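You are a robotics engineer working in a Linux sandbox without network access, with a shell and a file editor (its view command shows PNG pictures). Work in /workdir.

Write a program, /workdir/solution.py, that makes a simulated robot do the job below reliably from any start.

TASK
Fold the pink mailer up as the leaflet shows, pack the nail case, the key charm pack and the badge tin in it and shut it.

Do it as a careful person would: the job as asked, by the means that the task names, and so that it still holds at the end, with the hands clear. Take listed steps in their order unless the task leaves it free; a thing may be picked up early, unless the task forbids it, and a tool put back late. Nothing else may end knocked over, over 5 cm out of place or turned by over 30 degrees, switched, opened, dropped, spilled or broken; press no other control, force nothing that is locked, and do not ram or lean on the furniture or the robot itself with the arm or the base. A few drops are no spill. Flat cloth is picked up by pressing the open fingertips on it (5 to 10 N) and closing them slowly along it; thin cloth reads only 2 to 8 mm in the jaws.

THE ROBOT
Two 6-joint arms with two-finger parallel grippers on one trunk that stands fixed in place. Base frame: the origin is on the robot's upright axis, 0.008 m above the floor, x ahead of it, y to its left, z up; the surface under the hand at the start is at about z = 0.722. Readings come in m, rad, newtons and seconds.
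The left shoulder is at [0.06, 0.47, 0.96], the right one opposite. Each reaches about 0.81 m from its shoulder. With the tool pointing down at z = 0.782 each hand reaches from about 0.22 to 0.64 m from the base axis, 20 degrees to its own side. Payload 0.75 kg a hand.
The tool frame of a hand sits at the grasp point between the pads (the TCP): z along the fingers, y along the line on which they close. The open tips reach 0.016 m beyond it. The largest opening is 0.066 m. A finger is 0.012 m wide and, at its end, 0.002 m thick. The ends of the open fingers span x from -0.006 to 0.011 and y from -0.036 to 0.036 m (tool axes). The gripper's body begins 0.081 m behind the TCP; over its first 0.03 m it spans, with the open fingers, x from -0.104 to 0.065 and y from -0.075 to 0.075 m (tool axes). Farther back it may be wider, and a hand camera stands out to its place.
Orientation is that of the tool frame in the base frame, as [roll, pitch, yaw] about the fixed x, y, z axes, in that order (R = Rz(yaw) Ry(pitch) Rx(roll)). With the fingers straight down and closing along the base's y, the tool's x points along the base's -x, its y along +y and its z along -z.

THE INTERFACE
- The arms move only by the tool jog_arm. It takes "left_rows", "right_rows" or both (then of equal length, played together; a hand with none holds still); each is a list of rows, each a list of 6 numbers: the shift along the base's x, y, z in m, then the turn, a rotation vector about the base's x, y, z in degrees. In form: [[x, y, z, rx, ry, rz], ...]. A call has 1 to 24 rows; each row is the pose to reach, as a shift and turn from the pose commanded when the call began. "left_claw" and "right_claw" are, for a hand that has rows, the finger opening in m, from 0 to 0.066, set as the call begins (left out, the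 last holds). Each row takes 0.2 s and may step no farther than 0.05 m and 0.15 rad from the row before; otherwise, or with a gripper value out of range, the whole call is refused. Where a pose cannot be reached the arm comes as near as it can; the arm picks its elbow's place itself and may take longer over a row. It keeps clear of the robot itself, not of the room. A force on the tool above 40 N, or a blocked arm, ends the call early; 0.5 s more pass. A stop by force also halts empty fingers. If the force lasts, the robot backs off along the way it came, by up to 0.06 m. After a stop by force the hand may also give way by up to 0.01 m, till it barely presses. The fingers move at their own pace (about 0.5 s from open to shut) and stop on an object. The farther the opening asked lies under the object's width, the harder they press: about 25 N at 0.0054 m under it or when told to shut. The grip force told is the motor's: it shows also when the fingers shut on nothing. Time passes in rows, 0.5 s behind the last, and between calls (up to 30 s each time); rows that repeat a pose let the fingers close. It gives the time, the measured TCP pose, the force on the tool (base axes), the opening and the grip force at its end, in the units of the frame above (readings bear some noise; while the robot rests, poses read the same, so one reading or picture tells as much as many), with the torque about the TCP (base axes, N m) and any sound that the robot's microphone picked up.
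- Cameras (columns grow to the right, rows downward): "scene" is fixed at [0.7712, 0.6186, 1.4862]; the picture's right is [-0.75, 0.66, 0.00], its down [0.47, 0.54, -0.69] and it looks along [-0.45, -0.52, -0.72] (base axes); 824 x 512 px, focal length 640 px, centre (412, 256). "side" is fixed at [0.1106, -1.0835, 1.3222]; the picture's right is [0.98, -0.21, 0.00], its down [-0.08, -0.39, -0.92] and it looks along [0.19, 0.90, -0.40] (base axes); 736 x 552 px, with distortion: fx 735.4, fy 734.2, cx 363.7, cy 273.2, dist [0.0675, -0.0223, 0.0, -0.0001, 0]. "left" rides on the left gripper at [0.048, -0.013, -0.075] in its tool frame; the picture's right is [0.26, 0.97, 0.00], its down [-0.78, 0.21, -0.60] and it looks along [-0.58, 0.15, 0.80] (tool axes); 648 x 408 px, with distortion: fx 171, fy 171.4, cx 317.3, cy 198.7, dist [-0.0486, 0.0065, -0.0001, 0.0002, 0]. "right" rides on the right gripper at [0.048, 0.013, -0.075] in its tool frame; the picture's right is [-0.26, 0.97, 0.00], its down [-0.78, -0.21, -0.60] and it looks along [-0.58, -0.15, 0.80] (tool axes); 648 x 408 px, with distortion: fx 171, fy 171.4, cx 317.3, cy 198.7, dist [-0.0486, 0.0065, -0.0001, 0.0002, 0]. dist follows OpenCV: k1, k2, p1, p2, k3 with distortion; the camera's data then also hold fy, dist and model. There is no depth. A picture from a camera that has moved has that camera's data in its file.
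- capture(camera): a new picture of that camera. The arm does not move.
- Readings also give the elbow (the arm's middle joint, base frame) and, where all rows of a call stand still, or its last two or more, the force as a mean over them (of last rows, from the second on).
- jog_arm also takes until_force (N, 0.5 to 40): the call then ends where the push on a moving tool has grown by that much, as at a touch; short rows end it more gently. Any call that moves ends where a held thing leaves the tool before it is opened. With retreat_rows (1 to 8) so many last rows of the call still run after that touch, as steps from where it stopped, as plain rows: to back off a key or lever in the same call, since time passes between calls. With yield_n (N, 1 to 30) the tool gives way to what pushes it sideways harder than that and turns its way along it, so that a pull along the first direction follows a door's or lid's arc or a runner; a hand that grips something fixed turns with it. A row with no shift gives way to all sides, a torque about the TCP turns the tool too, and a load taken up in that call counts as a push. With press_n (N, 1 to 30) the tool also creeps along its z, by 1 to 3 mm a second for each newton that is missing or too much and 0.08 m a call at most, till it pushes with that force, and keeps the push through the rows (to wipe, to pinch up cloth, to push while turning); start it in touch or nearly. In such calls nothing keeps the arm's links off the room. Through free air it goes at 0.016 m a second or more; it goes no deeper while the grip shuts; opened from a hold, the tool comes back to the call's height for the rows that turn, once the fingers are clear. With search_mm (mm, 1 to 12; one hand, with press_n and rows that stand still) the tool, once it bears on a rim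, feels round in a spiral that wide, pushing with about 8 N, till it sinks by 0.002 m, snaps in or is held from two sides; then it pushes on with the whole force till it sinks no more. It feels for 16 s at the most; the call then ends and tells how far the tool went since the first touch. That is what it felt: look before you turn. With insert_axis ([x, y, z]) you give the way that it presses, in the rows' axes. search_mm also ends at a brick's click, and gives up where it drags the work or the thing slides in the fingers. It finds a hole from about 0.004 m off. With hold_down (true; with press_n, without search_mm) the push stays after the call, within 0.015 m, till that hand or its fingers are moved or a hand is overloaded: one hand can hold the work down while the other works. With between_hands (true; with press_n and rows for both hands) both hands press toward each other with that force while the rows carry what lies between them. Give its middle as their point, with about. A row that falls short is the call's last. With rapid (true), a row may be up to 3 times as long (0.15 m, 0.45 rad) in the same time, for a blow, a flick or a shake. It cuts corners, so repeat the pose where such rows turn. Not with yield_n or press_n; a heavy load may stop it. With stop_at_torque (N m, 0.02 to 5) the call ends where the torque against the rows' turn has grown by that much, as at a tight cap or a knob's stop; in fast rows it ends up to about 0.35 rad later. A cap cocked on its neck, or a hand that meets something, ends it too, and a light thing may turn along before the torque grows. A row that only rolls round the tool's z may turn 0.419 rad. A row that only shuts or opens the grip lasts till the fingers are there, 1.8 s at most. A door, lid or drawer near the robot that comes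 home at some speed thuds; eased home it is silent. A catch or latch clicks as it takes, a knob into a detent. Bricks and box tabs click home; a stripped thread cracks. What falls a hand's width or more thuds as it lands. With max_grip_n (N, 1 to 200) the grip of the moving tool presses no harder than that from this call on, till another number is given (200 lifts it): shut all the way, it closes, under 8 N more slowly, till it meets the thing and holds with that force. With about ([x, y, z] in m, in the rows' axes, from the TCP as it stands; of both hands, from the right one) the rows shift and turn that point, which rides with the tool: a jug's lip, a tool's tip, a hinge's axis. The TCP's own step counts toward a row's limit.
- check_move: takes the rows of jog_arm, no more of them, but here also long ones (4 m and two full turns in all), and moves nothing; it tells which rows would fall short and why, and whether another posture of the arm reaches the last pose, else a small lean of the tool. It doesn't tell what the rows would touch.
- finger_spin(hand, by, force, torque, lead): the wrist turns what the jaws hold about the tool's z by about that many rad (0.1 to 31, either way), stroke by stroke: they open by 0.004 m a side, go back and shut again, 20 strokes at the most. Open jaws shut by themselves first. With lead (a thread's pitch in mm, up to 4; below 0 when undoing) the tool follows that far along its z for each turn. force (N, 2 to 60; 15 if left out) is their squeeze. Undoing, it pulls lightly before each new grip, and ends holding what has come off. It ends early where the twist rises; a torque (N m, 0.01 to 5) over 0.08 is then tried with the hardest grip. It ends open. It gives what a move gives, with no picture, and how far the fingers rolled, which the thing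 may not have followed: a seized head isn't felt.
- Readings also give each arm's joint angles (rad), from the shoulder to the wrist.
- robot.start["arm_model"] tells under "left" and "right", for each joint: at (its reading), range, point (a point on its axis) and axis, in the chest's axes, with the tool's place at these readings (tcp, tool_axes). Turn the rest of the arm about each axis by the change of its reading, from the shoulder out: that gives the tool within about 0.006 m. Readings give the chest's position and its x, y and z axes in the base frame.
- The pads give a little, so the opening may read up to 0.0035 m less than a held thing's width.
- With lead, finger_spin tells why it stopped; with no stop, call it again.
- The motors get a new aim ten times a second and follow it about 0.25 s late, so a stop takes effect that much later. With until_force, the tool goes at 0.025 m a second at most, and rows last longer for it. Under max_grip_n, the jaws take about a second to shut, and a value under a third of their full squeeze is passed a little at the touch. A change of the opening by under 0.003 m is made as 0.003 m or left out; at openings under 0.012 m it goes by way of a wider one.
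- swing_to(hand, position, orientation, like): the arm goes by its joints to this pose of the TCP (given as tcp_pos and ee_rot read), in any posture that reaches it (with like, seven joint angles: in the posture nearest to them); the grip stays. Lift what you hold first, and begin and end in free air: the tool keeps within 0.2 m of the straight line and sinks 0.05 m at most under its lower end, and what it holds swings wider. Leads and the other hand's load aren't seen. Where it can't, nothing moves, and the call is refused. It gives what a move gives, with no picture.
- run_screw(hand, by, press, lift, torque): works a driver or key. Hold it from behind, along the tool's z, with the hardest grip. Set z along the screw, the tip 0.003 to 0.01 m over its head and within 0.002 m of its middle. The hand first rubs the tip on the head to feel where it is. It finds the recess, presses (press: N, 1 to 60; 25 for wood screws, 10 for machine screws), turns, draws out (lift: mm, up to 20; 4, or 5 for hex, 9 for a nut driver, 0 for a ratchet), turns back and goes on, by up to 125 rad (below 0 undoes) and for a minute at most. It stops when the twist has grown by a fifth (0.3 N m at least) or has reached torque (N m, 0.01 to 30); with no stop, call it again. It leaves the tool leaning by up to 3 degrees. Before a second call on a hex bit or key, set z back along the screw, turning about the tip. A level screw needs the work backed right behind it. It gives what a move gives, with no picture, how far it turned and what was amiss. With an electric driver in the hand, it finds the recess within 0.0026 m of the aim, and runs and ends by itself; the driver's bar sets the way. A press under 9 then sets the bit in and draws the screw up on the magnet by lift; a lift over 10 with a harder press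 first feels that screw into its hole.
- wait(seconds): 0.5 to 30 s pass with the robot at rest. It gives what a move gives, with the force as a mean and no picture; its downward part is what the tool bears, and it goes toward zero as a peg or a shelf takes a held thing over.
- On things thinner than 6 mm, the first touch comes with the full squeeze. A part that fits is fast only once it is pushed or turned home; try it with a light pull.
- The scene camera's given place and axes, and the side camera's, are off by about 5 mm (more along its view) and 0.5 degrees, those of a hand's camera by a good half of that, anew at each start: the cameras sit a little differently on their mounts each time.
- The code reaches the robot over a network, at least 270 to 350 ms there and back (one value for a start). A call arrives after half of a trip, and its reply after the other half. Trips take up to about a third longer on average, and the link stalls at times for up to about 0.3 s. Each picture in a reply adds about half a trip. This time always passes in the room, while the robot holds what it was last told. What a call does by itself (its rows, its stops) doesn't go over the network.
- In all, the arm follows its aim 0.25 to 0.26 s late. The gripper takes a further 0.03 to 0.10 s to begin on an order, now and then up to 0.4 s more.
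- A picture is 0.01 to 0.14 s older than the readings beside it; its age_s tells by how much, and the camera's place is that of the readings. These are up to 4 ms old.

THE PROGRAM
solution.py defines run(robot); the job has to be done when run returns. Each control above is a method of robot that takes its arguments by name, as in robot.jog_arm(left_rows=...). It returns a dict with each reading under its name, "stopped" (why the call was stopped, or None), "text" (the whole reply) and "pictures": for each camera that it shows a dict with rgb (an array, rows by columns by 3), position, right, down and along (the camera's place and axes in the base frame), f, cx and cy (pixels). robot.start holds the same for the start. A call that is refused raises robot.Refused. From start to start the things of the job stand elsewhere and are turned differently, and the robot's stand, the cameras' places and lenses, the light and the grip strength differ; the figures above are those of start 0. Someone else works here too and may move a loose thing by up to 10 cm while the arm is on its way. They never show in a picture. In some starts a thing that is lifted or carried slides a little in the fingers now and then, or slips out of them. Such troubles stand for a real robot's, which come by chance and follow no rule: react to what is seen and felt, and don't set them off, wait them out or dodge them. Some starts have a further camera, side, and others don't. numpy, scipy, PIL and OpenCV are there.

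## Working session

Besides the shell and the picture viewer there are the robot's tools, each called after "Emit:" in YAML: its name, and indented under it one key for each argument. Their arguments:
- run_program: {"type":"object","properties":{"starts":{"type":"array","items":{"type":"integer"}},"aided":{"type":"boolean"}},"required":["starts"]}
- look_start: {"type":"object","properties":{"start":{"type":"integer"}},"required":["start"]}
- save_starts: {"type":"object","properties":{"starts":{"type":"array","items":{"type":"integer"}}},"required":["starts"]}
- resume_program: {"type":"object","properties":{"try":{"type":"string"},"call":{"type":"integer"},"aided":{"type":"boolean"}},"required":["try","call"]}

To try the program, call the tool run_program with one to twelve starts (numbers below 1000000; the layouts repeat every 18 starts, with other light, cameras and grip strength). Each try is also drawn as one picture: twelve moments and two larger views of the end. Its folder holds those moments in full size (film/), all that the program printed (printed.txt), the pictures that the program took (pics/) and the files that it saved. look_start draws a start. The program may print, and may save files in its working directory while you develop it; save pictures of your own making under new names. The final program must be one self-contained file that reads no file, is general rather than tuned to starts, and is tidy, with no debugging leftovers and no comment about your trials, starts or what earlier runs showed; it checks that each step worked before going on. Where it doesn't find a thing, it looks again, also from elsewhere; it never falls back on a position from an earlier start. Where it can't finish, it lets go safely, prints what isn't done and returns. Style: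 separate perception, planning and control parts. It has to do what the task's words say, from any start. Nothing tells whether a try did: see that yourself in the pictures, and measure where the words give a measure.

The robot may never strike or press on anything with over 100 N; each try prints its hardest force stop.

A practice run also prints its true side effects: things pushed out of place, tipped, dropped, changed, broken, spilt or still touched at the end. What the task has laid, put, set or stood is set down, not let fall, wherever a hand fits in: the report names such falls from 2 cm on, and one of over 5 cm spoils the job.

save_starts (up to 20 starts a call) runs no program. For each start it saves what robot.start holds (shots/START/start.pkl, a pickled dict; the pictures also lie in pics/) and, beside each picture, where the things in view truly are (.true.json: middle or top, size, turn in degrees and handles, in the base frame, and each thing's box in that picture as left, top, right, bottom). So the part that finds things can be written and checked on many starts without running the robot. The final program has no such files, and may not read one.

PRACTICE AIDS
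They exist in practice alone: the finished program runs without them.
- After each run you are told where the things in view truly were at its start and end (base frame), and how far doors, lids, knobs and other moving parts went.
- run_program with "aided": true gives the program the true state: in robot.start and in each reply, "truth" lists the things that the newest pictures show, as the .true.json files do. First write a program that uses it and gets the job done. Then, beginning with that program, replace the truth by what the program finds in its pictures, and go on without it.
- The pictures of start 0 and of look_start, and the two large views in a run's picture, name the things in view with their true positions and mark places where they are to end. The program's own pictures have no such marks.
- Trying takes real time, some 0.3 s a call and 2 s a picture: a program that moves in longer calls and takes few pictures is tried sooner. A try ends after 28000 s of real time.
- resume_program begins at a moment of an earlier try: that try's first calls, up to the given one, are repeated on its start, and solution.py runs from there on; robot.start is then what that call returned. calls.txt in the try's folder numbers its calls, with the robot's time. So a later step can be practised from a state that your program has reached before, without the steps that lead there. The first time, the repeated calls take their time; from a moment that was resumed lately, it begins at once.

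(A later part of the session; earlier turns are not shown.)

```bash
cd /workdir && cat src/40_vision.py
```

```text
# ----------------------------------------------------------------------------
# Perception: cameras, the flat blank's outline, and the arms' calibration on it
# ----------------------------------------------------------------------------

ALIKE_POINTS = 6
PINK_OVER_TABLE = np.array([0.46, 0.17])


class View:
    """A picture with its camera."""

    def __init__(self, picture, name):
        self.name = name
        self.rgb = np.asarray(picture["rgb"], np.uint8)
        self.smooth = cv2.GaussianBlur(self.rgb.astype(np.float32), (0, 0), 0.7)
        self.place = np.array(picture["position"], float)
        self.axes = Rotation.from_matrix(np.array([picture[k] for k in ("right", "down", "along")]).T).as_matrix()
        self.focal = np.array([picture["f"], picture.get("fy", picture["f"])], float)
        self.centre = np.array([picture["cx"], picture["cy"]], float)
        self.dist = np.array(picture.get("dist", np.zeros(5)), float)

    def ride(self, arm):
        self.q = arm.q
        self.seat = (arm.tool.T @ (self.place - arm.tcp), arm.tool.T @ self.axes)
        self.place, self.axes = self.carried(arm.offset, arm.mount)

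    def carried(self, offset, mount):
        tcp, tool = forward(self.name, self.q + offset)
        return tcp + tool @ (self.seat[0] + mount[:3]), tool @ exp_rot(mount[3:]) @ self.seat[1]

    def project(self, points):
        """Pixels of base-frame points; nan outside the lens."""
        d = (points - self.place) @ self.axes
        depth = np.where(np.hypot(d[..., 0], d[..., 1]) < 2.7 * d[..., 2], d[..., 2], np.nan)
        x, y = d[..., 0] / depth, d[..., 1] / depth
        k1, k2, p1, p2, k3 = self.dist
        r = x * x + y * y
        gain = 1 + r * (k1 + r * (k2 + r * k3))
        bent = [x * gain + 2 * p1 * x * y + p2 * (r + 2 * x * x), y * gain + p1 * (r + 2 * y * y) + 2 * p2 * x * y]
        return np.stack(bent, -1) * self.focal + self.centre

    def rays(self, pixels):
        """Base-frame directions through these pixels."""
        ideal = bent = (np.asarray(pixels, float) - self.centre) / self.focal
        k1, k2, _, _, k3 = self.dist
        for _ in range(8):
            r = np.minimum((ideal ** 2).sum(-1, keepdims=True), 7.3)
            ideal = bent / (1 + r * (k1 + r * (k2 + r * k3)))
        return unit(np.concatenate([ideal, np.ones_like(r)], -1) @ self.axes.T)

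    def on_plane(self, pixels, height):
        """Where the rays through these pixels meet a level plane; far away for those that miss it."""
        rays = self.rays(pixels)
        return self.place + rays * (height - self.place[2]) / np.minimum(rays[..., 2:], -1e-3)

    def from_above(self, image, middle, half, cell=1):
        """A picture of this view laid flat on the level plane through middle: rows along x, columns along y."""
        grid = np.mgrid[-half:half + 1, -half:half + 1, :1][..., 0].transpose(1, 2, 0)
        return sample_image(image, self.project(middle + grid * cell * MM))


def sample_image(image, pixels):
    """Values of a float picture at a 2-d array of pixels; nan outside it."""
    grid = np.nan_to_num(pixels, nan=-99).astype(np.float32)
    return cv2.remap(image, grid, None, cv2.INTER_LINEAR, borderValue=(np.nan,) * 4)


class Frame:
    """Where the mailer lies: the middle of its base, on the table, and its heading in degrees."""

    def __init__(self, origin, heading):
        self.origin = np.array(origin, float)
        self.heading = heading
        self.axes = rz(heading)

    def world(self, local):
        return self.origin + np.asarray(local, float) @ self.axes.T * MM

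    def local(self, world):
        return (world - self.origin) @ self.axes / MM

    def pose(self, local, tool=DOWN):
        return self.world(local), self.axes @ tool

    def moved(self, local, turn=0):
        return Frame(self.world(local), self.heading + turn)

    def way_to(self, goal):
        """Frames that lead to the goal in small steps."""
        steps = int(max(abs(goal.heading - self.heading) / 6, np.linalg.norm(self.local(goal.origin)) / 40)) + 1
        return [Frame(self.origin + (goal.origin - self.origin) * share,
                      self.heading + (goal.heading - self.heading) * share) for share in np.arange(1, steps + 1) / steps]

    def distance(self, other):
        """How far a point 100 mm from the middle may lie from its place in the other frame, in mm."""
        return np.linalg.norm(self.local(other.origin)) + 100 * abs(np.radians(other.heading - self.heading))

def unit(vectors):
    return vectors / np.maximum(np.linalg.norm(vectors, axis=-1, keepdims=True), 1e-12)


def profiles(view, points, tangents, steps):
    """Picture normals of edges at these points, and the picture's values at so many px along them."""
    pixels = view.project(points)
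    along = unit(view.project(points + tangents * 1e-4) - pixels)
    across = np.c_[-along[:, 1], along[:, 0]]
    return across, sample_image(view.smooth, pixels[:, None] + across[:, None] * steps[:, None])


def peaks(rows):
    """Index and height of each row's highest value, and how far between samples its true peak lies."""
    rows = np.nan_to_num(rows, nan=-99)
    i, k = np.arange(len(rows)), rows[:, 1:-1].argmax(1) + 1
    bend = np.minimum(rows[i, k - 1] - 2 * rows[i, k] + rows[i, k + 1], -1e-6)
    return k, rows[i, k], 0.5 * np.clip((rows[i, k - 1] - rows[i, k + 1]) / bend, -2, 2)


def rim_offsets(view, frame, folds, reach):
    """Finds the mailer's outline near its expected place.

    Gives points, picture normals, offsets in px, and how the points move with each crease.
    """
    r, t = frames = stacked_frames(folds)
    eye = frame.local(view.place)
    own = r[RIM_PANELS]
    points = np.einsum("nij,nj->ni", own, RIM_POINTS) + t[RIM_PANELS]
    normals = np.einsum("nij,nj->ni", own, RIM_NORMALS)
    sight = unit(points - eye)
    face = own[:, :, 2] * -np.sign((own[:, :, 2] * sight).sum(1, keepdims=True))
    points += face * CARD / 2 * ((sight * normals).sum(1, keepdims=True) > 0)
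    tangents = np.cross(face, normals)
    aside = unit(np.cross(sight, tangents)) / view.focal[0]
    sight = unit(points - eye)
    shown = meets_card(frames, eye, sight - 4 * aside)
    for pixels in (2, 4, 3 + reach / 2):
        shown &= ~meets_card(frames, eye, sight + pixels * aside)
    steps = np.arange(-reach - 3, reach + 3.01, 0.5)
    across, colour = profiles(view, frame.world(points), tangents @ frame.axes.T, steps)
    pink, light = colour[..., 0] - colour[..., 1], colour.max(2)
    k, drop, fraction = peaks(pink[:, 4:-8] - pink[:, 8:-4])
    i = np.arange(len(k))
    good = (drop > 12) & (light[i, k + 12] > 0.4 * light[i, k]) & (pink[i, k + 12] < 0.4 * pink[i, k])
    good &= shown & (pink[i, k] > 15)
    pivots = np.einsum("pij,pj->pi", r[1:], CREASE_POINTS) + t[1:]
    levers = np.cross(np.einsum("pij,pj->pi", r[1:], CREASE_AXES), points[good, None] - pivots)
    levers = levers * HANGS_ON[RIM_PANELS[good], :, None] @ frame.axes.T * np.radians(MM)
    return frame.world(points[good]), across[good], (steps[k + 6] + fraction / 2)[good], levers


FINGER_EDGES = np.array([[[12.5, 10.2, -4], [8.1, 2.8, 16]], [[8.1, 0, 16], [-1.4, 0, 16]],
                         [[-1.4, 0, 16], [-8.3, 1.85, -4]]])


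def finger_offsets(view, width, reach):
    """As rim_offsets, for the open fingertips' dark outline; the view stands in the tool's frame."""
    share = np.linspace(0.12, 0.88, 7)[:, None, None]
    spans = FINGER_EDGES[:, 1] - FINGER_EDGES[:, 0]
    points = (FINGER_EDGES[:, 0] + spans * share).reshape(-1, 3) + [0, width / 2, 0]
    tangents = np.tile(unit(spans), (len(share), 1))
    points, tangents = np.r_[points, points * [1, -1, 1]] * MM, np.r_[tangents, tangents * [-1, 1, -1]]
    steps = np.arange(-reach - 2, reach + 2.01, 0.5)
    across, colour = profiles(view, points, tangents, steps)
    light = colour.mean(2)
    k, rise, fraction = peaks(light[:, 4:] - light[:, :-4])
    good = rise > 12
    return points[good], across[good], (steps[k + 2] + fraction / 2)[good], np.zeros((good.sum(), 0, 3))


def fit_camera(view, finder, reaches, spread):
    """Moves the view's camera, and the finder's own unknowns, till the finder's edges fit.

    Gives those unknowns, the information matrix and the number of edge points that agree.
    """
    place, axes = view.place, view.axes
    prior = np.diag(1 / np.square(spread))
    state = np.zeros(len(spread))
    for reach in reaches:
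        points, across, offsets, levers = finder(reach, state[6:])
        pixels = view.project(points)
        pull = np.nan_to_num([((view.project(points + e) - pixels) * across).sum(1) / 1e-5 for e in np.eye(3) * 1e-5]).T
        slopes = np.c_[-pull, np.cross(pull, points - view.place), np.einsum("ni,nki->nk", pull, levers)]
        step, scale = np.zeros(len(state)), max(0.5, reach / 5)
        for _ in range(6):
            weights = (1 + ((offsets - slopes @ step) / scale) ** 2) ** -1.5 / scale ** 2 / ALIKE_POINTS
            information = slopes.T @ (slopes * weights[:, None])
            step = np.linalg.solve(information + prior, slopes.T @ (weights * offsets) - prior @ state)
        state = state + step
        view.place, view.axes = place + state[:3], exp_rot(state[3:6]) @ axes
    return state[6:], information + prior * 1e-3, int(np.sum(abs(offsets - slopes @ step) < 0.8))


def fit_camera_to_blank(view, frame):
    """Moves the view's camera to where it stands against the flat blank: (information, support)."""
    seen = Outline(view, frame.origin).climb(frame, {}, (24, 12, 6))[0]
    view.place, view.axes = frame.world(seen.local(view.place)), frame.axes @ seen.axes.T @ view.axes
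    spread = np.r_[[0.05] * 3, [0.25] * 3, [0.01] * len(CREASES)]
    _, information, support = fit_camera(view, lambda reach, _: rim_offsets(view, frame, {}, reach),
                                         (24, 20, 16, 12, 9, 7, 5, 4, 3, 3), spread)
    return information[:6, :6], support


def fit_mount(view, width):
    """How a hand's camera sits off its told seat, from its own fingertips: (twist, information, support)."""
    own = copy.copy(view)
    own.place, own.axes = view.seat
    _, information, support = fit_camera(own, lambda reach, _: finger_offsets(own, width, reach),
                                         (16, 12, 8, 5, 3, 2), [0.01] * 3 + [0.012] * 3)
    return np.r_[own.place - view.seat[0], log_rot(own.axes @ view.seat[1].T)], information, support


def solve_calibration(fits, mounts, frame):
    """Joint offsets and camera seats of both arms, and the blank's frame, from views fitted to it."""
    roots = [np.linalg.cholesky(information / 2).T for _, information in fits]
    spread = np.r_[np.tile(np.r_[np.radians([1.5, 1, 1, 4, 3, 4]), [0.003] * 3, np.radians([0.3] * 3)], 2),
                   0.03, 0.03, 0.02, 0.1]

    def misfits(x):
        turn, out = rot(2, x[27]), []
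        for (view, _), root in zip(fits, roots):
            own = x[:12] if view.name == "left" else x[12:24]
            place, axes = view.carried(own[:6], own[6:])
            place = turn.T @ (place - frame.origin - x[24:27]) + frame.origin
            out.append(root @ np.r_[place - view.place, log_rot(turn.T @ axes @ view.axes.T)])
        return np.array(out)

    def seats(x):
        return np.concatenate([np.linalg.cholesky(mounts[hand][1] * 3).T @ (own - mounts[hand][0])
                               for hand, own in zip(HANDS, (x[6:12], x[18:24]))])

    weights, x = np.ones(len(fits)), np.zeros(28)
    for _ in range(4):
        x = least_squares(lambda y: np.r_[(misfits(y) * weights[:, None]).ravel(), seats(y), y / spread], x,
                          x_scale=spread, method="lm").x
        errors = np.linalg.norm(misfits(x), axis=1)
        weights = 1 / (1 + (errors / max(4.0, 2 * np.median(errors))) ** 2)
    return x[:24].reshape(2, 2, 6), Frame(frame.origin + x[24:27], frame.heading + np.degrees(x[27])), errors


def tint(colour):
    """Redness and blueness against green, which shade leaves much the same."""
    return np.log((colour[..., [0, 2]] + 6) / (colour[..., 1:2] + 6))


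class Outline:
    """Rays through a picture that vote for card (1) or against it (-1); dark ones may show an arm and don't vote."""

    def __init__(self, view, middle, count=2500):
        height, width = view.rgb.shape[:2]
        pixels = np.mgrid[2:width:3, 2:height:3].reshape(2, -1).T
        rays, colour = view.rays(pixels), view.smooth[pixels[:, 1], pixels[:, 0]]
        off, light = tint(colour) - view.pink, colour.max(1)
        card = (off[:, 0] > np.where(light > 248, -0.27, -0.14)) & (off[:, 0] < 0.36) & (abs(off[:, 1]) < 0.22)
        ahead = (middle[2] - view.place[2]) / np.minimum(rays[:, 2], -1e-3)
        near = np.linalg.norm(view.place + rays * ahead[:, None] - middle, axis=1) < 0.45
        near &= colour.min(1) < 225
        lit = np.flatnonzero(near & (light > np.where(card, 0.33, 0.42) * np.percentile(light, 85)))
        chosen = np.random.default_rng(0).permutation(lit)[:count]
        self.eye, self.rays, self.votes = view.place, rays[chosen], np.where(card[chosen], 1, -1)

    def covered(self, frame, frames):
        return meets_card(frames, frame.local(self.eye), self.rays @ frame.axes)

    def score(self, frame, frames):
        return int(self.votes[self.covered(frame, frames)].sum())

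    def agreement(self, frame, folds):
        votes = self.votes[self.covered(frame, stacked_frames(folds))]
        return np.sum(votes > 0) / (len(votes) + 5)

    def climb(self, frame, folds, steps):
        """Shifts and turns the frame, by steps of so many mm, as long as the outline fits better."""
        frames = stacked_frames(folds)
        best = self.score(frame, frames)
        ways = [np.array(way) - 1 for way in np.ndindex(3, 3, 3) if 0 < np.abs(np.array(way) - 1).sum() < 3]
        for step in steps:
            for _ in range(8):
                before = best
                for way in ways:
                    other = Frame(frame.world([*way[:2] * step, 0]), frame.heading + way[2] * step / 2.2)
                    score = self.score(other, frames)
                    if score > best + 2:
                        frame, best = other, score
                if best == before:
                    break
        return frame, best

    def sweep(self, frame, folds, name, span):
        """The angle within the span at which a flap fits best."""
        angles = np.arange(span[0], span[1] + 1, 4.0)
        scores = [self.score(frame, stacked_frames({**folds, name: a})) for a in angles]
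        return angles[np.argmax(scores - abs(angles - folds.get(name, 0)) * 0.05)]


def fit_mailer(view, frame, folds, spans, pivot, searches=((), (24, 12, 6, 3))):
    """The mailer's frame and folds as one picture shows them, truest at the pivot; None if it doesn't fit.

    The creases named in spans may stand anywhere within them, the others about as the folds say.
    """
    outline = Outline(view, frame.origin)
    spread = np.r_[[0.01] * 3, 0.008, 0.008, 0.1,
                   [12 if name in spans else 3 if abs(folds.get(name, 0)) > 3 else 0.7 for name in CREASES]]
    fits = []
    for steps in searches:
        start, angles = outline.climb(frame, folds, steps)[0], dict(folds)
        for name, span in spans.items():
            angles[name] = outline.sweep(start, angles, name, span)
        angles = np.array([angles.get(name, 0) for name in CREASES])
        own = copy.copy(view)
        change, _, support = fit_camera(
            own, lambda reach, by: rim_offsets(own, start, dict(zip(CREASES, angles + by)), reach),
            (16, 12, 9, 7, 5, 4, 3, 3), spread)
        turn = view.axes @ own.axes.T
        heading = start.heading + np.degrees(log_rot(turn)[2])
        lever = start.local(own.place + (pivot - view.place) @ turn)
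        found = Frame(pivot - rz(heading) @ lever * MM, heading), dict(zip(CREASES, angles + change))
        fits.append((support, outline.agreement(*found), *found))
    return max(fits, key=lambda fit: fit[0] * fit[1] ** 4)


def in_work_area(points):
    return (abs(points[..., 0] - 0.45) < 0.32) & (abs(points[..., 1]) < 0.68)


def table_tint(view, height):
    """The tint of the table as this camera renders it."""
    pixels = np.mgrid[2:view.rgb.shape[1]:4, 2:view.rgb.shape[0]:4].reshape(2, -1).T
    colour = view.smooth[pixels[:, 1], pixels[:, 0]][in_work_area(view.on_plane(pixels, height))]
    tints = tint(colour[(colour.max(1) > 70) & (colour.max(1) < 245)])
    tints = tints[tints[:, 0] < np.percentile(tints[:, 0], 10) + 0.12]
    return np.median(tints, axis=0)


def bare_table(view):
    """1 for the pixels that show the table."""
    off = tint(view.smooth) - view.table
    return np.float32((abs(off[..., 0]) < 0.17) & (abs(off[..., 1]) < 0.22) & (view.smooth.max(2) > 60))


def free_radius(view, middle, ignored, radius):
    """A function that tells how far the bare table reaches round a place, in mm; one round patch counts as bare."""
    half, cell = 70, 4
    bare = np.nan_to_num(view.from_above(bare_table(view), middle, half, cell))

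    def cell_of(place):
        return np.int32(np.round((place - middle)[:2] / MM / cell)) + half

    cv2.circle(bare, cell_of(ignored)[::-1].tolist(), int(radius / cell), 1, -1)
    room = cv2.distanceTransform(np.uint8(cv2.medianBlur(bare, 5) > 0.5), cv2.DIST_L2, 3) * cell
    return lambda place: room[tuple(cell_of(place))]


def find_blank(views, height):
    """Roughly where the flat blank lies, from all these views together: (score, frame)."""
    middle, half, cell = np.array([0.4, 0, height]), 140, 5
    plan = 0
    for view in views:
        off = tint(view.smooth) - view.pink
        card = (abs(off[..., 0]) < 0.2) & (abs(off[..., 1]) < 0.16) & (view.smooth.max(2) > 60)
        plan = plan + np.nan_to_num(view.from_above(card - bare_table(view), middle, half, cell))
    plan = np.clip(plan, -1.5, 1.5)
    blank = np.float32(PANEL_MAP.T[::cell, ::cell] < 255)
    reach = MAP_MIDDLE // cell

    def fit(heading):
        body = cv2.warpAffine(blank, cv2.getRotationMatrix2D((reach, reach), heading, 1), blank.shape)
        kernel = 1.6 * body - 0.6 * cv2.dilate(body, np.ones((9, 9)))
        _, score, _, (y, x) = cv2.minMaxLoc(cv2.matchTemplate(plan, kernel / body.sum(), cv2.TM_CCORR))
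        return score, Frame(middle + np.array([x + reach - half, y + reach - half, 0]) * cell * MM, heading)

    return max(map(fit, range(-180, 180, 3)), key=lambda found: found[0])


def card_tint(view, frame):
    """The tint of the flat blank as this camera renders it."""
    cells = np.argwhere(cv2.erode(np.uint8(PANEL_MAP.T < 255), np.ones((31, 31))))[::40] - MAP_MIDDLE
    colour = sample_image(view.smooth, view.project(frame.world(np.c_[cells, np.full(len(cells), CARD)]))[None])[0]
    tints = tint(colour[(colour.max(1) > 70) & (colour.max(1) < 250)])
    tints = tints[np.linalg.norm(tints - view.pink, axis=1) < 0.2]
    return np.median(tints, axis=0) if len(tints) > 100 else view.pink


def ramp(values, none, full):
    return np.clip((values - none) / (full - none), 0, 1)


def likeness(view, name):
    """How much each pixel looks like a thing, from 0 to 1."""
    red, blue = np.moveaxis(tint(view.smooth) - view.table, -1, 0)
    if name == "nail case":
        like = ramp(red, -0.06, -0.3) * ramp(blue, -0.3, -0.1)
    elif name == "key charm pack":
        like = ramp(blue, -0.2, -0.65) * ramp(red + 0.45 * blue, 0.25, 0.1)
    else:
        like = ramp(blue - 0.35 * red, 0.1, 0.36) * ramp(red, 0.02, 0.15)
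    return np.float32(like * ramp(view.smooth.max(2), 25, 50))


def thing_outline(name, heading):
    length, width, _ = THINGS[name]
    if length == width:
        return np.c_[cos(np.arange(0, 360, 10)), sin(np.arange(0, 360, 10))] * width / 2
    return np.array([(1, 1), (-1, 1), (-1, -1), (1, -1)]) * (length / 2, width / 2) @ rz(heading)[:2, :2].T


def match_thing(view, like, name, middle):
    """The best fit of a thing's outline with its top near this point: (score, frame at the middle of its foot)."""
    height, half, play = THINGS[name][2], 75, 36
    plan = np.nan_to_num(view.from_above(like, middle, half + play))
    eye = (view.place - middle) / MM

    def fit(heading):
        top = thing_outline(name, heading)
        hull = cv2.convexHull(np.int32((np.r_[top, top + (eye[:2] - top) * height / (eye[2] + height)] + half) * 16))
        body = cv2.fillConvexPoly(np.zeros((2 * half + 1,) * 2, np.float32), hull, 1, shift=4).T
        edge = body - cv2.GaussianBlur(body, (0, 0), 3.5)
        kernel = edge / np.maximum(edge, 0).sum() + 0.2 * body / body.sum()
        _, score, _, (y, x) = cv2.minMaxLoc(cv2.matchTemplate(plan, kernel, cv2.TM_CCORR))
        return score, Frame(middle + np.array([x - play, y - play, -height]) * MM, heading)

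    if THINGS[name][0] == THINGS[name][1]:
        return fit(0)
    rough = max(range(0, 180, 6), key=lambda heading: fit(heading)[0])
    return max(map(fit, range(rough - 3, rough + 4)), key=lambda found: found[0])


def find_thing(view, name, floor):
    """Where a thing lies that has its foot at this height: (score, frame)."""
    length, width, height = THINGS[name]
    like = likeness(view, name)
    blobs = cv2.morphologyEx(np.uint8(like > 0.6), cv2.MORPH_CLOSE, np.ones((5, 5)))
    spots = []
    for rim in cv2.findContours(blobs, cv2.RETR_EXTERNAL, cv2.CHAIN_APPROX_SIMPLE)[0]:
        hull = view.on_plane(cv2.convexHull(rim)[:, 0], floor + height * MM)
        share = cv2.contourArea(np.float32(hull[:, :2] / MM)) / (length * width)
        if 0.06 < share < 3 and in_work_area(hull.mean(0)):
            spots.append((abs(np.log(share)), *(hull.max(0) + hull.min(0)) / 2))
    fits = [match_thing(view, like, name, np.array(spot[1:])) for spot in sorted(spots)[:4]]
    return max(fits, key=lambda found: found[0], default=(0, None))
```

```bash
cd /workdir && cat src/50_plan.py
```

```text
# ----------------------------------------------------------------------------
# Planning: fingertip poses for each fold. They are laid out for the left hand
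# and the mailer's left half; a Side mirrors them for the right.
# ----------------------------------------------------------------------------

ENDS = {"front": -1, "back": 1}
BERTHS = {"nail case": -56, "key charm pack": 54, "badge tin": -2}
PACKING_LEAN = 15
GRIP_HEIGHTS = {"nail case": 7, "key charm pack": 7, "badge tin": 10}
# Place of the fingertips, lean to the side and ahead, and turn of the jaws.
CALIBRATION_VIEWS = (((-10, 170, 250), 0, 0, 0), ((60, 60, 150), 5, -5, -50), ((130, 110, 100), 35, -10, 0),
                     ((60, 160, 120), 0, 20, 70), ((40, 60, 100), 45, 0, 40), ((60, 40, 100), 5, 0, 0),
                     ((100, 170, 110), 50, 4, -90), ((50, 30, 110), 0, -18, -180), ((40, 195, 235), 8, 0, -90))
LOOKOUTS = ((0.32, 0.33), (0.22, 0.38), (0.42, 0.26), (0.42, 0.42), (0.24, 0.22))
PARKING = [(x, y) for x in np.arange(0.32, 0.53, 0.02) for y in np.arange(0.31, 0.44, 0.02)]


def leaning(out=0, ahead=0):
    """The way from the fingertips to the wrist of a hand that leans to its own side and toward the lid."""
    return rx(-out) @ ry(ahead) @ UP


def on_panel(name, folds, u, v, out=0):
    """Where a point of the flat blank comes to lie; out is its distance from the mid-plane, toward the outside."""
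    r, t = panel_frames(folds)[name]
    return r @ [u, v, -out] + t


class Side:
    """The mailer's frame as one hand sees it, with v growing toward that hand."""

    def __init__(self, frame, hand):
        self.frame = frame
        self.flip = np.diag([1.0, SIDE[hand], 1.0])

    def pose(self, place, back, jaw, finger=0):
        """The jaws close along jaw; the point that lies finger mm along it from their middle comes to place."""
        z = -unit(np.asarray(back, float))
        y = unit(jaw - z * (z @ jaw))
        return self.frame.pose(self.flip @ (place - y * finger), self.flip @ np.c_[np.cross(y, z), y, z] @ self.flip)

    def shifted(self, pose, by):
        return pose[0] + self.frame.axes @ self.flip @ by * MM, pose[1]

    def place(self, pose, finger=0):
        return self.flip @ self.frame.local(pose[0] + pose[1][:, 1] * self.flip[1, 1] * finger * MM)


def backed_off(pose, back=0, up=0):
    return pose[0] + (UP * up - pose[1][:, 2] * back) * MM, pose[1]


def flat_press(side, u, v, lean=30):
    return side.pose((u, v, CARD - 0.5 + 5 * sin(lean)), leaning(lean), U)


def lever(side, crease, outward, jaw, width, angle, dip=1.9, lean=0):
    """One fingertip on a crease and the other one dip mm lower, at the flap's cut edge; the hand turns with the flap."""
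    turn = angle - np.degrees(dip / width)
    back = UP * cos(turn) - outward * sin(turn)
    along = outward * cos(turn) + UP * sin(turn)
    aside = abs(np.cross(outward, UP))
    place = np.r_[crease, CARD - 0.5] + outward + back * 5 * abs(sin(lean))
    sign = jaw @ outward
    return side.pose(place, back * cos(lean) + aside * sin(lean), along * sign, -sign * width / 2)


def under_edge(edge, outward, slope, depth, half):
    """Where a fingertip stands that reaches so deep under a flap's edge, along the given slope."""
    return edge + outward * (half * sin(slope) - depth * cos(slope)) - UP * (half * cos(slope) + depth * sin(slope))


def back_ear_grip(side, wall, ear=None, radius=22, finger=0):
    """A pinch on the back ear; the ear is turned so that the hand stays above the table at every angle of the wall."""
    name = "left back ear"
    folds = {"back": wall, name: np.interp(wall, (20, 80, 95, 162), (44, 0, 0, -40))}
    r = panel_frames(folds)[name][0]
    place = on_panel(name, folds if ear is None else {name: ear}, 98, EAR_V + radius)
    return side.pose(place, r @ [cos(66), sin(66), 0], -r[:, 2], finger)


def front_wall_push(side, wall):
    """The outer fingertip of the half-open claw on the front wall's outside."""
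    edge = on_panel("front", {"front": wall}, -LID_U, -76)
    place = under_edge(edge, -U, max(wall, 65), 15, 1.5)
    return side.pose(place, leaning(16, -np.interp(wall, (30, 60, 165), (20, 26, 40))), U, -28)


def front_wall_grip(side, wall):
    """The jaws astride the front wall's upper edge."""
    r = ry(wall)
    return side.pose(on_panel("front", {"front": wall}, -BASE_U - 36, 58), r @ [-cos(20), sin(20), 0], -r[:, 2])


def side_folds(outer, top, inner):
    return {"left outer": outer, "left top": top, "left inner": inner}


def ear_push(side, wall_name, wall, ear):
    """The leading fingertip on the outside of an ear of a standing wall.

    It begins low, where it doesn't tip the wall over; at the back the hand then ducks under the wing.
    """
    name, end = f"left {wall_name} ear", ENDS[wall_name]
    late = np.interp(ear, (50, 100), (0, 1))
    place = on_panel(name, {wall_name: wall, name: ear}, (BASE_U + 13 + 18 * late) * end, EAR_V + 46 - 9 * late, 4)
    turn = rz(np.interp(ear, (0, 80), (-18 * (end > 0), 0)))
    return side.pose(place, turn @ leaning(48 + (15 if end > 0 else -18) * late, 4), turn @ U, -23 * end)


def ear_pinch(side, wall_name, wall, width):
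    """One fingertip on a wall's outside and the other one on its ear, which is folded toward it."""
    end = ENDS[wall_name]
    place = on_panel(wall_name, {wall_name: wall}, 90 * end, EAR_V - 23, CARD / 2)
    return side.pose(place, leaning(63 if end > 0 else 30, 4), U, width / 2 * end)


def side_wall_grip(side, outer, slope):
    """A pinch on the inner wall's cut edge; slope is that wall's angle from the table."""
    top = (slope - outer - 20) / 3
    place = on_panel("left inner", side_folds(outer, top, 2 * top + 20), -4, INNER_V + 46)
    return side.pose(place, leaning(min(90 - slope, 48), np.interp(slope, (50, 80), (6, -4))), V)


def side_wall_press(side, angles, depth):
    """The outer fingertip of the open claw on the inner wall; the hand leans to the front, clear of the lid."""
    place = on_panel("left inner", side_folds(*angles), -4, INNER_V + depth, 2) + UP * 2
    return side.pose(place, leaning(10, -29), V, 30)


def side_wall_roll(side, angles):
    """The inner fingertip on the inner wall; the other one comes down behind the outer wall: (pose, opening)."""
    roll = angles[1] + angles[2]
    place = on_panel("left inner", side_folds(*angles), -23, INNER_V + np.interp(roll, (60, 100), (46, 51)), 2)
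    lean = np.interp(roll, (100, 155), (16, -5))
    width = min(OPEN, (BASE_V + 2 - place[1]) / cos(lean)) if roll > 100 else OPEN
    return side.pose(place, leaning(lean, -5), -V, width / 2), width


def ridge_grip(side):
    """The jaws astride a side wall that is rolled over."""
    return side.pose(np.array([-16, BASE_V - 3.5, 40]), leaning(0, -25), -V)


def lid_folds(lid=0, tuck=0, wing=0):
    return {"back": 90, "lid": lid, "tuck": tuck, "left wing": wing}


def tuck_grip(side, tuck):
    """A pinch on the tuck's end, from the side."""
    folds = lid_folds(tuck=tuck)
    r = panel_frames(folds)["tuck"][0]
    return side.pose(on_panel("tuck", folds, TUCK_U + 24, 60), r @ [cos(65), sin(65), 0], r[:, 2])


def wing_push(side, wing):
    """The leading fingertip on the outside of a wing of the upright lid."""
    place = on_panel("left wing", lid_folds(wing=wing), LID_U + 62, LID_V + np.interp(wing, (50, 100), (42, 37)), 4)
    turn = rz(np.interp(wing, (0, 80), (-18, 0)))
    return side.pose(place, turn @ leaning(76, 4), turn @ U, -23)


def wing_pinch(side, width):
    """One fingertip behind the upright lid and the other one on its wing, which is folded toward it."""
    return side.pose(on_panel("lid", lid_folds(), LID_U + 60, LID_V - 23, CARD / 2), leaning(76, 4), U, width / 2)


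def tuck_guide(side, lid, tuck, pitch, slack=0):
    """The front fingertip on the tuck and the rear one on the lid, or so far behind it: (pose, opening)."""
    folds = lid_folds(lid, tuck)
    place, jaw = on_panel("tuck", folds, TUCK_U + 43, 30, 2.5), ry(pitch) @ U
    normal = -panel_frames(folds)["lid"][0][:, 2]
    width = (on_panel("lid", folds, LID_U, 0, 2.5) - place) @ normal / (jaw @ normal) + slack
    return side.pose(place - UP * 4, ry(pitch) @ leaning(14), jaw, -width / 2), width


def lid_push(side, lid, pitch, width):
    """The rear fingertip on the lid's middle; the other one comes clear of the tuck."""
    place = on_panel("lid", lid_folds(lid), LID_U + 68, 30, 2.5)
    return side.pose(place - UP * 4, ry(pitch) @ leaning(14), ry(pitch) @ U, width / 2)


def tipped(pose, pivot, turn):
    r = exp_rot(np.radians(turn))
    return pivot + r @ (pose[0] - pivot), r @ pose[1]


def thing_grip(thing, height=7, lean=PACKING_LEAN):
    """The jaws across the short side of a thing with this frame."""
    return thing.pose((6 * sin(lean), 0, height), ry(-lean) @ rz(180) @ DOWN)


def thing_radius(name):
    return np.linalg.norm(thing_outline(name, 0)[0])


def in_the_way(name, place, frames):
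    """Whether a thing lies where the hands fold the mailer, or where the blank passes through these frames."""
    passing = min(np.linalg.norm(RIM_POINTS - frame.local(place), axis=1).min() for frame in frames)
    return min(abs(place[1]) / MM - 250, passing) < thing_radius(name) + 25


def clearance(frame, pose, opening):
    """How far a hand stays from the tray and its upright lid, in mm."""
    fingers = [(x * reach, s * (opening / 2 + thick), z) for x in (-1, 1) for s in (-1, 1)
               for reach, thick, z in ((7, 2, 16), (16, 13, -10), (25, 26, -40), (25, 34, -60))]
    rim = np.r_[np.array(fingers) * MM, HAND_CORNERS]
    points = frame.local(pose[0] + ((rim[:, None] + rim).reshape(-1, 3) / 2 - TIP) @ pose[1].T)
    u, v, z = points.T
    to_walls = np.maximum(abs(np.maximum(abs(u) - BASE_U, abs(v) - BASE_V + 4)) - 4, z - WALL - 2)
    to_lid = np.maximum.reduce([abs(u - BASE_U) - 2, abs(v) - 141, WALL - z, z - 240])
    return np.minimum(to_walls, to_lid).min()


def carried(pose, start, frames):
    """The poses of a hand that takes the mailer from its start frame through the others."""
    return [frame.pose(start.local(pose[0]), start.axes.T @ pose[1]) for frame in frames]
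```

```bash
cd /workdir && cat src/60_job.py
```

```text
# ----------------------------------------------------------------------------
# The job, step by step
# ----------------------------------------------------------------------------

OTHER = {"left": "right", "right": "left"}
TABLE_GUESS = 0.728


class Job:

    def __init__(self, rig):
        self.rig = rig
        self.frame = None
        self.folds = dict.fromkeys(CREASES, 0.0)
        self.pink = {}
        self.table = {}
        self.nearest = {}

    def side(self, hand):
        return Side(self.frame, hand)

    def station(self, hand, x, y, heading):
        """A place for the mailer, given for the left hand's work and mirrored for the right one's."""
        return Frame((x, y * SIDE[hand], self.frame.origin[2]), heading * SIDE[hand])

    def mark(self, label):
        pass

    def look(self, camera):
        view = self.rig.look(camera)
        view.table, view.pink = self.table[camera], self.pink[camera]
        return view

    def find_mailer(self):
        """Takes the hands aside and finds the flat blank in the pictures of all cameras."""
        rig = self.rig
        views = [View(picture, name) for name, picture in rig.reply["pictures"].items()]
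        for view in views:
            view.table = self.table[view.name] = table_tint(view, TABLE_GUESS)
            view.pink = self.pink[view.name] = view.table + PINK_OVER_TABLE
        for hand in HANDS:
            rig.anchor(hand)
        for y in (0.36, 0.2, 0.36):
            score, self.frame = find_blank(views, TABLE_GUESS)
            rig.travel({hand: (np.array([0.33, SIDE[hand] * y, 0.98]), DOWN) for hand in HANDS})
            if score > 0.6 and y > 0.3:
                return
            views = [self.look(camera) for camera in self.table]
        raise Trouble("the flat mailer is nowhere in sight")

    def calibrate(self, count=None):
        """Finds each arm's joint offsets and the blank's true place from pictures of its outline."""
        rig, fits, mounts = self.rig, [], dict.fromkeys(HANDS, (np.zeros(6), np.eye(6), 0))
        start = self.frame
        for hand in HANDS:
            side = Side(self.station(hand, 0.33, 0, 0), hand)
            for place, out, ahead, turn in CALIBRATION_VIEWS[:count]:
                rig.travel({hand: side.pose(place, leaning(out, ahead), rz(turn) @ V)}, {hand: OPEN}, dwell=2)
                view = self.look(hand)
                mounts[hand] = max(mounts[hand], fit_mount(view, rig[hand].width), key=lambda mount: mount[2])
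                view.place, view.axes = carried((view.place, view.axes), self.frame, [start])[0]
                information, support = fit_camera_to_blank(view, start)
                self.mark(f"cal {support}")
                if support > 60:
                    fits.append((view, information))
                    found, self.frame, errors = solve_calibration(fits, mounts, start)
                    for arm, own in zip(rig.arms.values(), found):
                        arm.offset, arm.mount = own
            tints = [card_tint(view, start) for view, _ in fits if view.name == hand]
            rig.travel({hand: side.pose((0, 300, 235), leaning(8), U)})
            if len(tints) < 3:
                raise Trouble(f"the {hand} camera does not make out the mailer's outline")
            self.pink[hand] = np.median(tints, axis=0)
        self.mark(f"calibrated {errors}")

    def spot(self, view, name, floor=0):
        score, thing = find_thing(view, name, self.frame.origin[2] + floor * MM)
        return thing if score > 0.3 else None

    def overlook(self, hand, lookout=LOOKOUTS[0]):
        self.rig.travel({hand: thing_grip(self.station(hand, *lookout, 0), 250)}, {hand: OPEN}, dwell=1)
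        return self.look(hand)

    def seek(self, name):
        """Looks for a thing on the table, from one place after another: (the hand on its side, its frame)."""
        for lookout in LOOKOUTS:
            for hand in sorted(HANDS, key=lambda hand: hand != self.nearest.get(name)):
                thing = self.spot(self.overlook(hand, lookout), name) or self.spot(self.look("scene"), name)
                if thing:
                    self.nearest[name] = HANDS[int(thing.origin[1] < 0)]
                    return self.nearest[name], thing
        raise Trouble(f"the {name} is nowhere in sight")

    def facing(self, hand, name, thing, leans):
        """The thing's frame, turned to the side from which the hand takes it best, and the hand's lean."""
        length, width, _ = THINGS[name]

        def merit(way):
            poses = [thing_grip(way[0], height, way[1]) for height in (7, 45, 100)]
            ease = min(0.3, *map(self.rig[hand].ease, poses))
            if self.folds["back"] > 45:
                ease = min(ease, *(clearance(self.frame, pose, width + 10) / 40 for pose in poses))
            return ease + (ease > 0) * 0.03 * (2 + cos(way[0].heading) + cos(3 * (way[1] - PACKING_LEAN)))

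        best = max(((thing.moved((0, 0, 0), turn), lean) for turn in range(0, 360, 15 if length == width else 180)
                    for lean in leans), key=merit)
        return best if merit(best) > 0 else None

    def pick(self, hand, name, thing, leans, floor=0):
        """Takes a thing across its short side, looking at it again on the way down; gives its frame and the lean."""
        rig, width = self.rig, THINGS[name][1]
        height = 100
        for _ in range(6):
            way = self.facing(hand, name, thing, leans)
            if not way:
                raise Trouble(f"the {name} lies where the {hand} hand cannot take it")
            (thing, lean), seen = way, None
            if not height:
                break
            rig.travel({hand: thing_grip(thing, height, lean)}, {hand: OPEN}, dwell=1)
            seen = self.spot(self.look(hand), name, floor)
            if not seen:
                raise Trouble(f"the {name} is gone from its place")
            off = np.linalg.norm(thing.local(seen.origin))
            thing, height = seen, 100 if off > 30 else 45 if off > 6 or height > 45 else 0
        rig.move({hand: [thing_grip(thing, z, lean) for z in (30, GRIP_HEIGHTS[name])]}, 0.05,
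                 claws={hand: width + 12}, dwell=1)
        rig.move({}, claws={hand: 0}, max_grip_n=13, dwell=5)
        rig.move({hand: thing_grip(thing, 17, lean)}, 0.04, holding=True)
        self.mark("picked " + name)
        if abs(rig[hand].width - width + 1) > 4:
            raise Trouble(f"the {name} is not in the fingers")
        return thing, lean

    def park(self, hand, name, thing, frames):
        """Sets a thing down on bare table beside the work."""
        rig, view = self.rig, self.overlook(hand)
        radius = thing_radius(name)
        room = free_radius(view, self.station(hand, 0.42, 0.37, 0).origin, thing.origin, radius + 12)
        others = [self.spot(view, other) for other in THINGS if other != name]
        places = [place for place in (self.station(hand, x, y, 0) for x, y in PARKING)
                  if not in_the_way(name, place.origin - V * SIDE[hand] * 0.008, frames)
                  and all(np.linalg.norm(place.local(other.origin)) > 105 for other in others if other)]
        if not places:
            raise Trouble(f"there is no room to put the {name} aside")
        place = max(places, key=lambda place: min(room(place.origin), radius + 35)
                    - np.linalg.norm(place.local(thing.origin)) / 20)
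        thing, lean = self.pick(hand, name, thing, (PACKING_LEAN, 0, -15, 28, -28))
        height = GRIP_HEIGHTS[name]
        rig.travel({hand: [thing_grip(frame, height + 30, lean) for frame in (thing, place)]}, speed=0.15, holding=True)
        rig.move({hand: thing_grip(place, height, lean)}, 0.04, dwell=1)
        rig.move({}, claws={hand: THINGS[name][1] + 12}, max_grip_n=200, dwell=2)
        rig.move({hand: thing_grip(place, 70, lean)})
        self.mark("parked " + name)

    def clear_table(self, frames):
        """Puts aside the things that are in the way."""
        for name in THINGS:
            hand, thing = self.seek(name)
            if in_the_way(name, thing.origin, frames):
                self.park(hand, name, thing, frames)
                if in_the_way(name, self.seek(name)[1].origin, frames):
                    raise Trouble(f"the {name} is still in the way")

    def drag(self, goal):
        """Drags the flat blank to the goal with one hand's fingertips."""
        frames = self.frame.way_to(goal)

        def touch(hand, turn):
            return self.side(hand).pose((20, 0, CARD + 1.5) + rz(turn) @ V * 30, rz(turn) @ leaning(22), rz(turn) @ U)

        def merit(way):
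            return min(map(self.rig[way[0]].ease, carried(touch(*way), self.frame, [self.frame] + frames)))

        hand, turn = max(((hand, turn) for hand in HANDS for turn in range(-180, 180, 15)), key=merit)
        self.hold_down(hand, touch(hand, turn), force=12)
        self.slide(goal, [hand])
        self.leave(hand, up=40)
        self.survey(hand)

    def square_blank(self):
        """Brings the flat blank before the robot, with its lid pointing away."""
        goal = self.station("left", 0.33, 0.01, 0)
        self.clear_table(self.frame.way_to(goal))
        for _ in range(3):
            if self.frame.distance(goal) > 20:
                self.drag(goal)
        if self.frame.distance(goal) > 30:
            raise Trouble("the flat mailer does not follow the fingers")

    def rest_pose(self, hand):
        return self.side(hand).pose((-25, 195, 235), leaning(8), U)

    def survey(self, hand, spans=None):
        """Looks from the hand's own side where the mailer is and how its flaps stand."""
        rig = self.rig
        rig.travel({hand: self.rest_pose(hand)}, {hand: OPEN}, dwell=1)
        if rig[hand].adrift:
            rig.anchor(hand)
        support, agreement, frame, folds = fit_mailer(self.look(hand), self.frame, self.folds, spans or {}, self.frame.origin)
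        self.frame, self.folds = Frame(np.r_[frame.origin[:2], self.frame.origin[2]], frame.heading), folds
        return support, agreement

    def trim(self, hand):
        """Corrects the mailer's place for a hand that is close to its work."""
        tips = self.rig[hand].pose[0]
        support, agreement, frame, _ = fit_mailer(self.look(hand), self.frame, self.folds, {}, tips, [()])
        self.frame = frame
        return support, agreement

    def approach(self, hand, pose, claw, back=0, up=0):
        """Comes from the hand's own side to a pose that lies back and up from the given one."""
        near = backed_off(pose, back, up)
        over = (np.r_[near[0][:2], max(near[0][2], self.frame.origin[2] + 0.1)], pose[1])
        if self.rig[hand].adrift:
            self.rig.anchor(hand)
        self.rig.travel({hand: [(self.rest_pose(hand)[0], pose[1]), over, near]}, {hand: claw}, dwell=1)

    def leave(self, hand, back=0, up=0, claw=None):
        """Lets go and goes back to the hand's own side."""
        arm = self.rig[hand]
        if arm.push.any():
            self.rig.press({hand: 0})
        if claw is not None:
            self.rig.claw(hand, claw)
        near = backed_off(arm.aimed, back, up)
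        over = (np.r_[near[0][:2], max(near[0][2], self.frame.origin[2] + 0.1)], near[1])
        self.rig.move({hand: [near, over, (self.rest_pose(hand)[0], near[1])]})

    def hold_down(self, hand, pose, width=OPEN, force=18):
        """Sets the fingertips on the flat card and keeps pressing."""
        self.approach(hand, pose, width, back=50)
        self.rig.move({hand: backed_off(pose, up=6)})
        self.rig.move({hand: pose}, 0.02)
        self.rig.press({hand: force})

    def lever(self, hand, name, crease, outward, length, jaw, roll, goal, lean=0):
        """Turns a flat flap up by pinching it from its crease to its cut edge, till it rests at the goal angle."""
        rig, arm = self.rig, self.rig[hand]
        wide = min(OPEN, length + 6)

        def grip(width, turn):
            return lever(self.side(hand), crease - outward[:2] * min(rest / 3, 3), outward, jaw, width, turn, lean=lean)

        rest = self.folds[name]
        self.approach(hand, grip(wide, 0), wide, up=25)
        for _ in range(5):
            rest = self.folds[name]
            self.trim(hand)
            rig.move({hand: backed_off(grip(wide, 0), up=5)}, 0.05)
            rig.move({hand: grip(wide, 0)}, 0.02)
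            rig.press({hand: 18})
            span = length * cos(rest) - 1
            rig.move({hand: grip(span, 0.5)}, 0.005, claws={hand: 0}, max_grip_n=10, dwell=6)
            self.mark("pry C")
            for turn in np.linspace(0, roll, 5)[1:]:
                if arm.joints(grip(span, turn)) is None:
                    break
                rig.move({hand: grip(span, turn)}, turn_speed=0.25)
                self.mark(f"pry {turn:.0f}")
                if arm.width < span - 9:
                    break
                self.folds[name] = max(rest, rest_angle(rest + turn) - 2)
            arm.push = np.zeros(3)
            rig.move({hand: backed_off(arm.aimed, up=4)}, 0.01, claws={hand: wide}, max_grip_n=200, dwell=1)
            rig.move({hand: [backed_off(arm.aimed, up=15), backed_off(grip(wide, 0), up=45)]})
            self.mark("levered")
            if self.folds[name] >= goal:
                return
        raise Trouble(f"the {name} flap would not lift")

    def slide(self, goal, hands=HANDS):
        """Takes the mailer along to a new place with the hands that hold it."""
        frames = self.frame.way_to(goal)
        self.rig.move({hand: carried(self.rig[hand].aimed, self.frame, frames) for hand in hands}, 0.05, 0.3)
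        self.frame = goal

    def raise_back_wall(self, goal):
        rig = self.rig
        self.lever("left", "left back ear", (84, EAR_V), V, 54.5, V, 44, 14, lean=-18)
        self.leave("left")
        self.hold_down("right", flat_press(self.side("right"), 0, 60))
        self.survey("left", {"left back ear": (0, 60)})
        rig.bend_wrist("left", -1)
        side = self.side("left")
        scoop = [back_ear_grip(side, 0, ear, radius, 15) for ear, radius in ((2, 68), (2, 49), (15, 44), (28, 32))]
        rig.travel({"left": [backed_off(scoop[0], 40, 50), backed_off(scoop[0], up=10)]}, {"left": 30})
        rig.move({"left": scoop + [back_ear_grip(side, 0)]}, 0.04)
        rig.claw("left", 0)
        self.mark("ear gripped")

        def turn(*angles, **options):
            rig.move({"left": [back_ear_grip(self.side("left"), a) for a in np.linspace(*angles, 9)[1:]]},
                     turn_speed=0.4, **options)
            self.mark(f"back {angles[1]}")

        turn(0, 65)
        rig.press({"right": 5})
        self.slide(goal)
        self.mark("slid")
        self.leave("right", back=70)
        self.hold_down("right", flat_press(self.side("right"), 5, 178))
        turn(65, 110)
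        turn(110, 166)
        rig.wait(25)
        self.mark("back crept")
        turn(164, 83)
        rig.claw("left", 30)
        rig.move({"left": backed_off(rig["left"].aimed, 90, 20)})
        rig.bend_wrist("left", 1)
        self.leave("right", back=50)
        self.mark("back done")
        self.survey("left", {"back": (0, 110), "left back ear": (-30, 40), "right back ear": (-30, 10)})

    def raise_front_wall(self):
        rig = self.rig
        self.lever("right", "front", (-BASE_U, 50), -U, WALL, U, 32, 11)
        self.hold_down("right", flat_press(self.side("right"), 24, 115, 42), width=0)
        rest = self.folds["front"] - 1

        def push(wall, inward=0):
            side = self.side("left")
            return side.shifted(front_wall_push(side, wall), U * inward)

        self.approach("left", push(rest, -14), 56, up=25)
        self.trim("left")
        rig.move({"left": [push(rest, -14), push(rest, 3)]}, 0.04)
        self.mark("front touched")
        rig.move({"left": [push(a, 3) for a in range(30, 61, 10)]}, 0.04)
        self.mark("front 60")
        rig.move({"left": [push(a) for a in np.linspace(70, 163, 9)]}, 0.06, dwell=5)
        self.mark("front 168")
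        rig.move({"left": [push(a) for a in np.linspace(150, 70, 7)]}, 0.08)
        self.leave("left", up=40)
        self.leave("right", back=50)
        self.mark("front done")
        self.survey("left", {"front": (0, 110)})

    def hold(self, hand, grip):
        """Takes a standing wall between the fingers and keeps the mailer down by it."""
        self.approach(hand, grip, 34, back=15, up=27)
        self.rig.move({hand: grip}, 0.06)
        self.rig.claw(hand, 0)

    def hold_front_wall(self, hand):
        side = self.side(hand)
        self.hold(hand, front_wall_grip(side, self.folds["front"]))
        self.folds["front"] = 90
        self.rig.move({hand: front_wall_grip(side, 90)}, 0.03)
        self.slide(self.station(OTHER[hand], 0.395, 0.005, 3), [hand])
        self.rig.press({hand: 8})
        self.mark("front held")

    def hold_side(self, hand):
        self.hold(hand, ridge_grip(self.side(hand)))
        self.rig.press({hand: 8})
        self.mark("side held")

    def start_side(self, hand):
        self.lever(hand, hand + " inner", (-10, BASE_V + WALL + 7), V, 60.6, -V, 44, 16)
        self.survey(hand, {hand + " inner": (0, 40)})

    def fold_ear(self, hand, wall):
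        """Pushes an ear in and pinches it against its wall, so that it stays square to it."""
        name, side = f"{hand} {wall} ear", self.side(hand)
        angles = np.linspace(min(self.folds[name], -6) - 22, 105, 11)
        path = [ear_push(side, wall, np.interp(a, (0, 50), (self.folds[wall], 84)), a) for a in angles]
        self.approach(hand, path[0], 46, back=45)
        self.rig.move({hand: path}, 0.08)
        self.mark(wall + " ear pushed")
        upright = 87 if wall == "back" else self.folds[wall]
        for width, angle in ((32, upright - 6), (19, upright - 4), (9, upright), (22, upright)):
            self.rig.move({hand: ear_pinch(side, wall, angle, width)}, 0.06, claws={hand: width})
            if width == 9:
                self.mark("ear pinched")
        wide = ear_pinch(side, wall, upright, 42)
        self.rig.move({hand: [wide, backed_off(wide, 100 if wall == "back" else 55)]}, 0.08, claws={hand: 46})
        self.folds[name] = rest_angle(168)

    def curl_side(self, hand):
        rig, side = self.rig, self.side(hand)
        grip = side_wall_grip(side, 0, 20)
        start = side.shifted(grip, (0, 30, 14))
        self.approach(hand, start, 28, up=20)
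        rig.move({hand: [start, grip]}, 0.06)
        rig.claw(hand, 0)
        self.mark("side gripped")
        states = (14, 42), (30, 52), (45, 62), (60, 70), (72, 76), (84, 80)
        rig.move({hand: [side_wall_grip(side, *state) for state in states]}, 0.07)
        self.mark("side lifted")
        rig.claw(hand, 30)

        def press(*states, **options):
            rig.move({hand: [side_wall_press(side, state[:3], state[3]) for state in states]}, 0.06, **options)
            self.mark(f"side {states[-1]}")

        press((80, 0, 15, 46), (84, 0, 15, 17), claws={hand: 60})
        press((90, 10, 15, 17), (90, 40, 15, 17), (90, 65, 15, 17))
        press((90, 85, 32, 17))
        press((90, 60, 17, 20), (75, 45, 17, 35), (60, 42, 17, 45), (42, 40, 17, 50))
        rig.move({hand: backed_off(rig[hand].aimed, 40)})
        self.folds.update({hand + " outer": 49, hand + " top": 38, hand + " inner": 24})
        self.survey(hand, {hand + " outer": (0, 70)})

    def lock_side(self, hand):
        rig, side = self.rig, self.side(hand)

        def roll(*states, squeeze=0, **options):
            poses, widths = zip(*(side_wall_roll(side, state) for state in states))
            rig.move({hand: list(poses)}, 0.06, claws={hand: widths[-1] - squeeze}, **options)
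            self.mark(f"side {states[-1]}")

        self.approach(hand, side_wall_roll(side, (30, 40, 15))[0], OPEN)
        roll((45, 45, 17), (65, 48, 18), (82, 52, 20), (89, 60, 26), (90, 65, 33))
        for top, inner in ((70, 48), (72, 64), (72, 79), (70, 93)):
            roll((90, top, inner))
        roll((90, 68, 112), squeeze=12, dwell=5)
        rig.claw(hand, 0, max_grip_n=9)
        rig.press({hand: 22})
        self.mark("dragged down")
        rig.press({hand: 0})
        rig.claw(hand, 34, max_grip_n=200)
        self.mark("released")
        ridge = side.pose((-12, BASE_V - 5, WALL + CARD), leaning(0, -5), -V)
        rig.move({hand: backed_off(ridge, up=14)})
        rig.claw(hand, 0)
        rig.move({hand: ridge}, 0.03)
        rig.press({hand: 15})
        self.mark("ridge pressed")
        self.leave(hand, up=60)
        self.folds.update({f"{hand} {name}": 90 for name in ("outer", "top", "inner")})

    def bend_tuck(self, hand):
        rig, side = self.rig, self.side(hand)
        grip = tuck_grip(side, 0)
        start = side.shifted(grip, V * 45)
        rig.travel({hand: [side.shifted(grip, (-20, 130, 20)), start]}, {hand: 40})
        rig.move({hand: grip}, 0.06)
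        rig.claw(hand, 0)
        self.mark("tuck gripped")
        for angles in ((0, 55), (55, 112), (112, 55)):
            rig.move({hand: [tuck_grip(side, a) for a in np.linspace(*angles, 7)[1:]]}, turn_speed=0.4)
            self.mark(f"tuck {angles[1]}")
        rig.claw(hand, 30)
        rig.move({hand: side.shifted(rig[hand].aimed, V * 110)})
        self.folds["tuck"] = rest_angle(112)
        self.mark("tuck bent")

    def fold_wing(self, hand):
        rig, side = self.rig, self.side(hand)
        path = [wing_push(side, a) for a in np.linspace(-25, 105, 11)]
        rig.travel({hand: [side.shifted(path[0], (-60, 80, 30)), backed_off(path[0], 45)]}, {hand: 46})
        rig.move({hand: path}, 0.08)
        self.mark("wing pushed")
        for width in (32, 19, 10, 22):
            rig.move({hand: wing_pinch(side, width)}, 0.06, claws={hand: width})
            if width == 10:
                self.mark("wing pinched")
        wide = wing_pinch(side, 42)
        rig.move({hand: [wide, backed_off(wide, 100)]}, 0.08, claws={hand: 46})
        self.folds[hand + " wing"] = rest_angle(168)
        self.mark("wing done")

    def shut_lid(self, hand):
        rig, side = self.rig, self.side(hand)

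        def guide(lid, tuck, pitch, slack=0):
            pose, width = tuck_guide(side, lid, tuck, pitch, slack)
            rig.move({hand: pose}, 0.05, 0.3, claws={hand: width})
            self.mark(f"lid {lid} {tuck}")

        pose, width = tuck_guide(side, 0, self.folds["tuck"], 0, 16)
        rig.travel({hand: [side.shifted(pose, (-20, 120, 40)), backed_off(pose, up=35)]}, {hand: width})
        for state in ((0, round(self.folds["tuck"]), 0, 16), (8, 80, 0, 12), (18, 96, 0, 8), (30, 108, 0), (42, 116, -10),
                      (53, 118, -20), (62, 117, -28), (69, 113, -32)):
            guide(*state)
        for state in ((74, -15, 53), (78, -8, 60), (90, 0, OPEN)):
            rig.move({hand: lid_push(side, *state)}, 0.03, 0.3, claws={hand: state[2]})
            self.mark(f"lid {state}")
        rig.press({hand: 10})
        self.mark("lid pressed")
```

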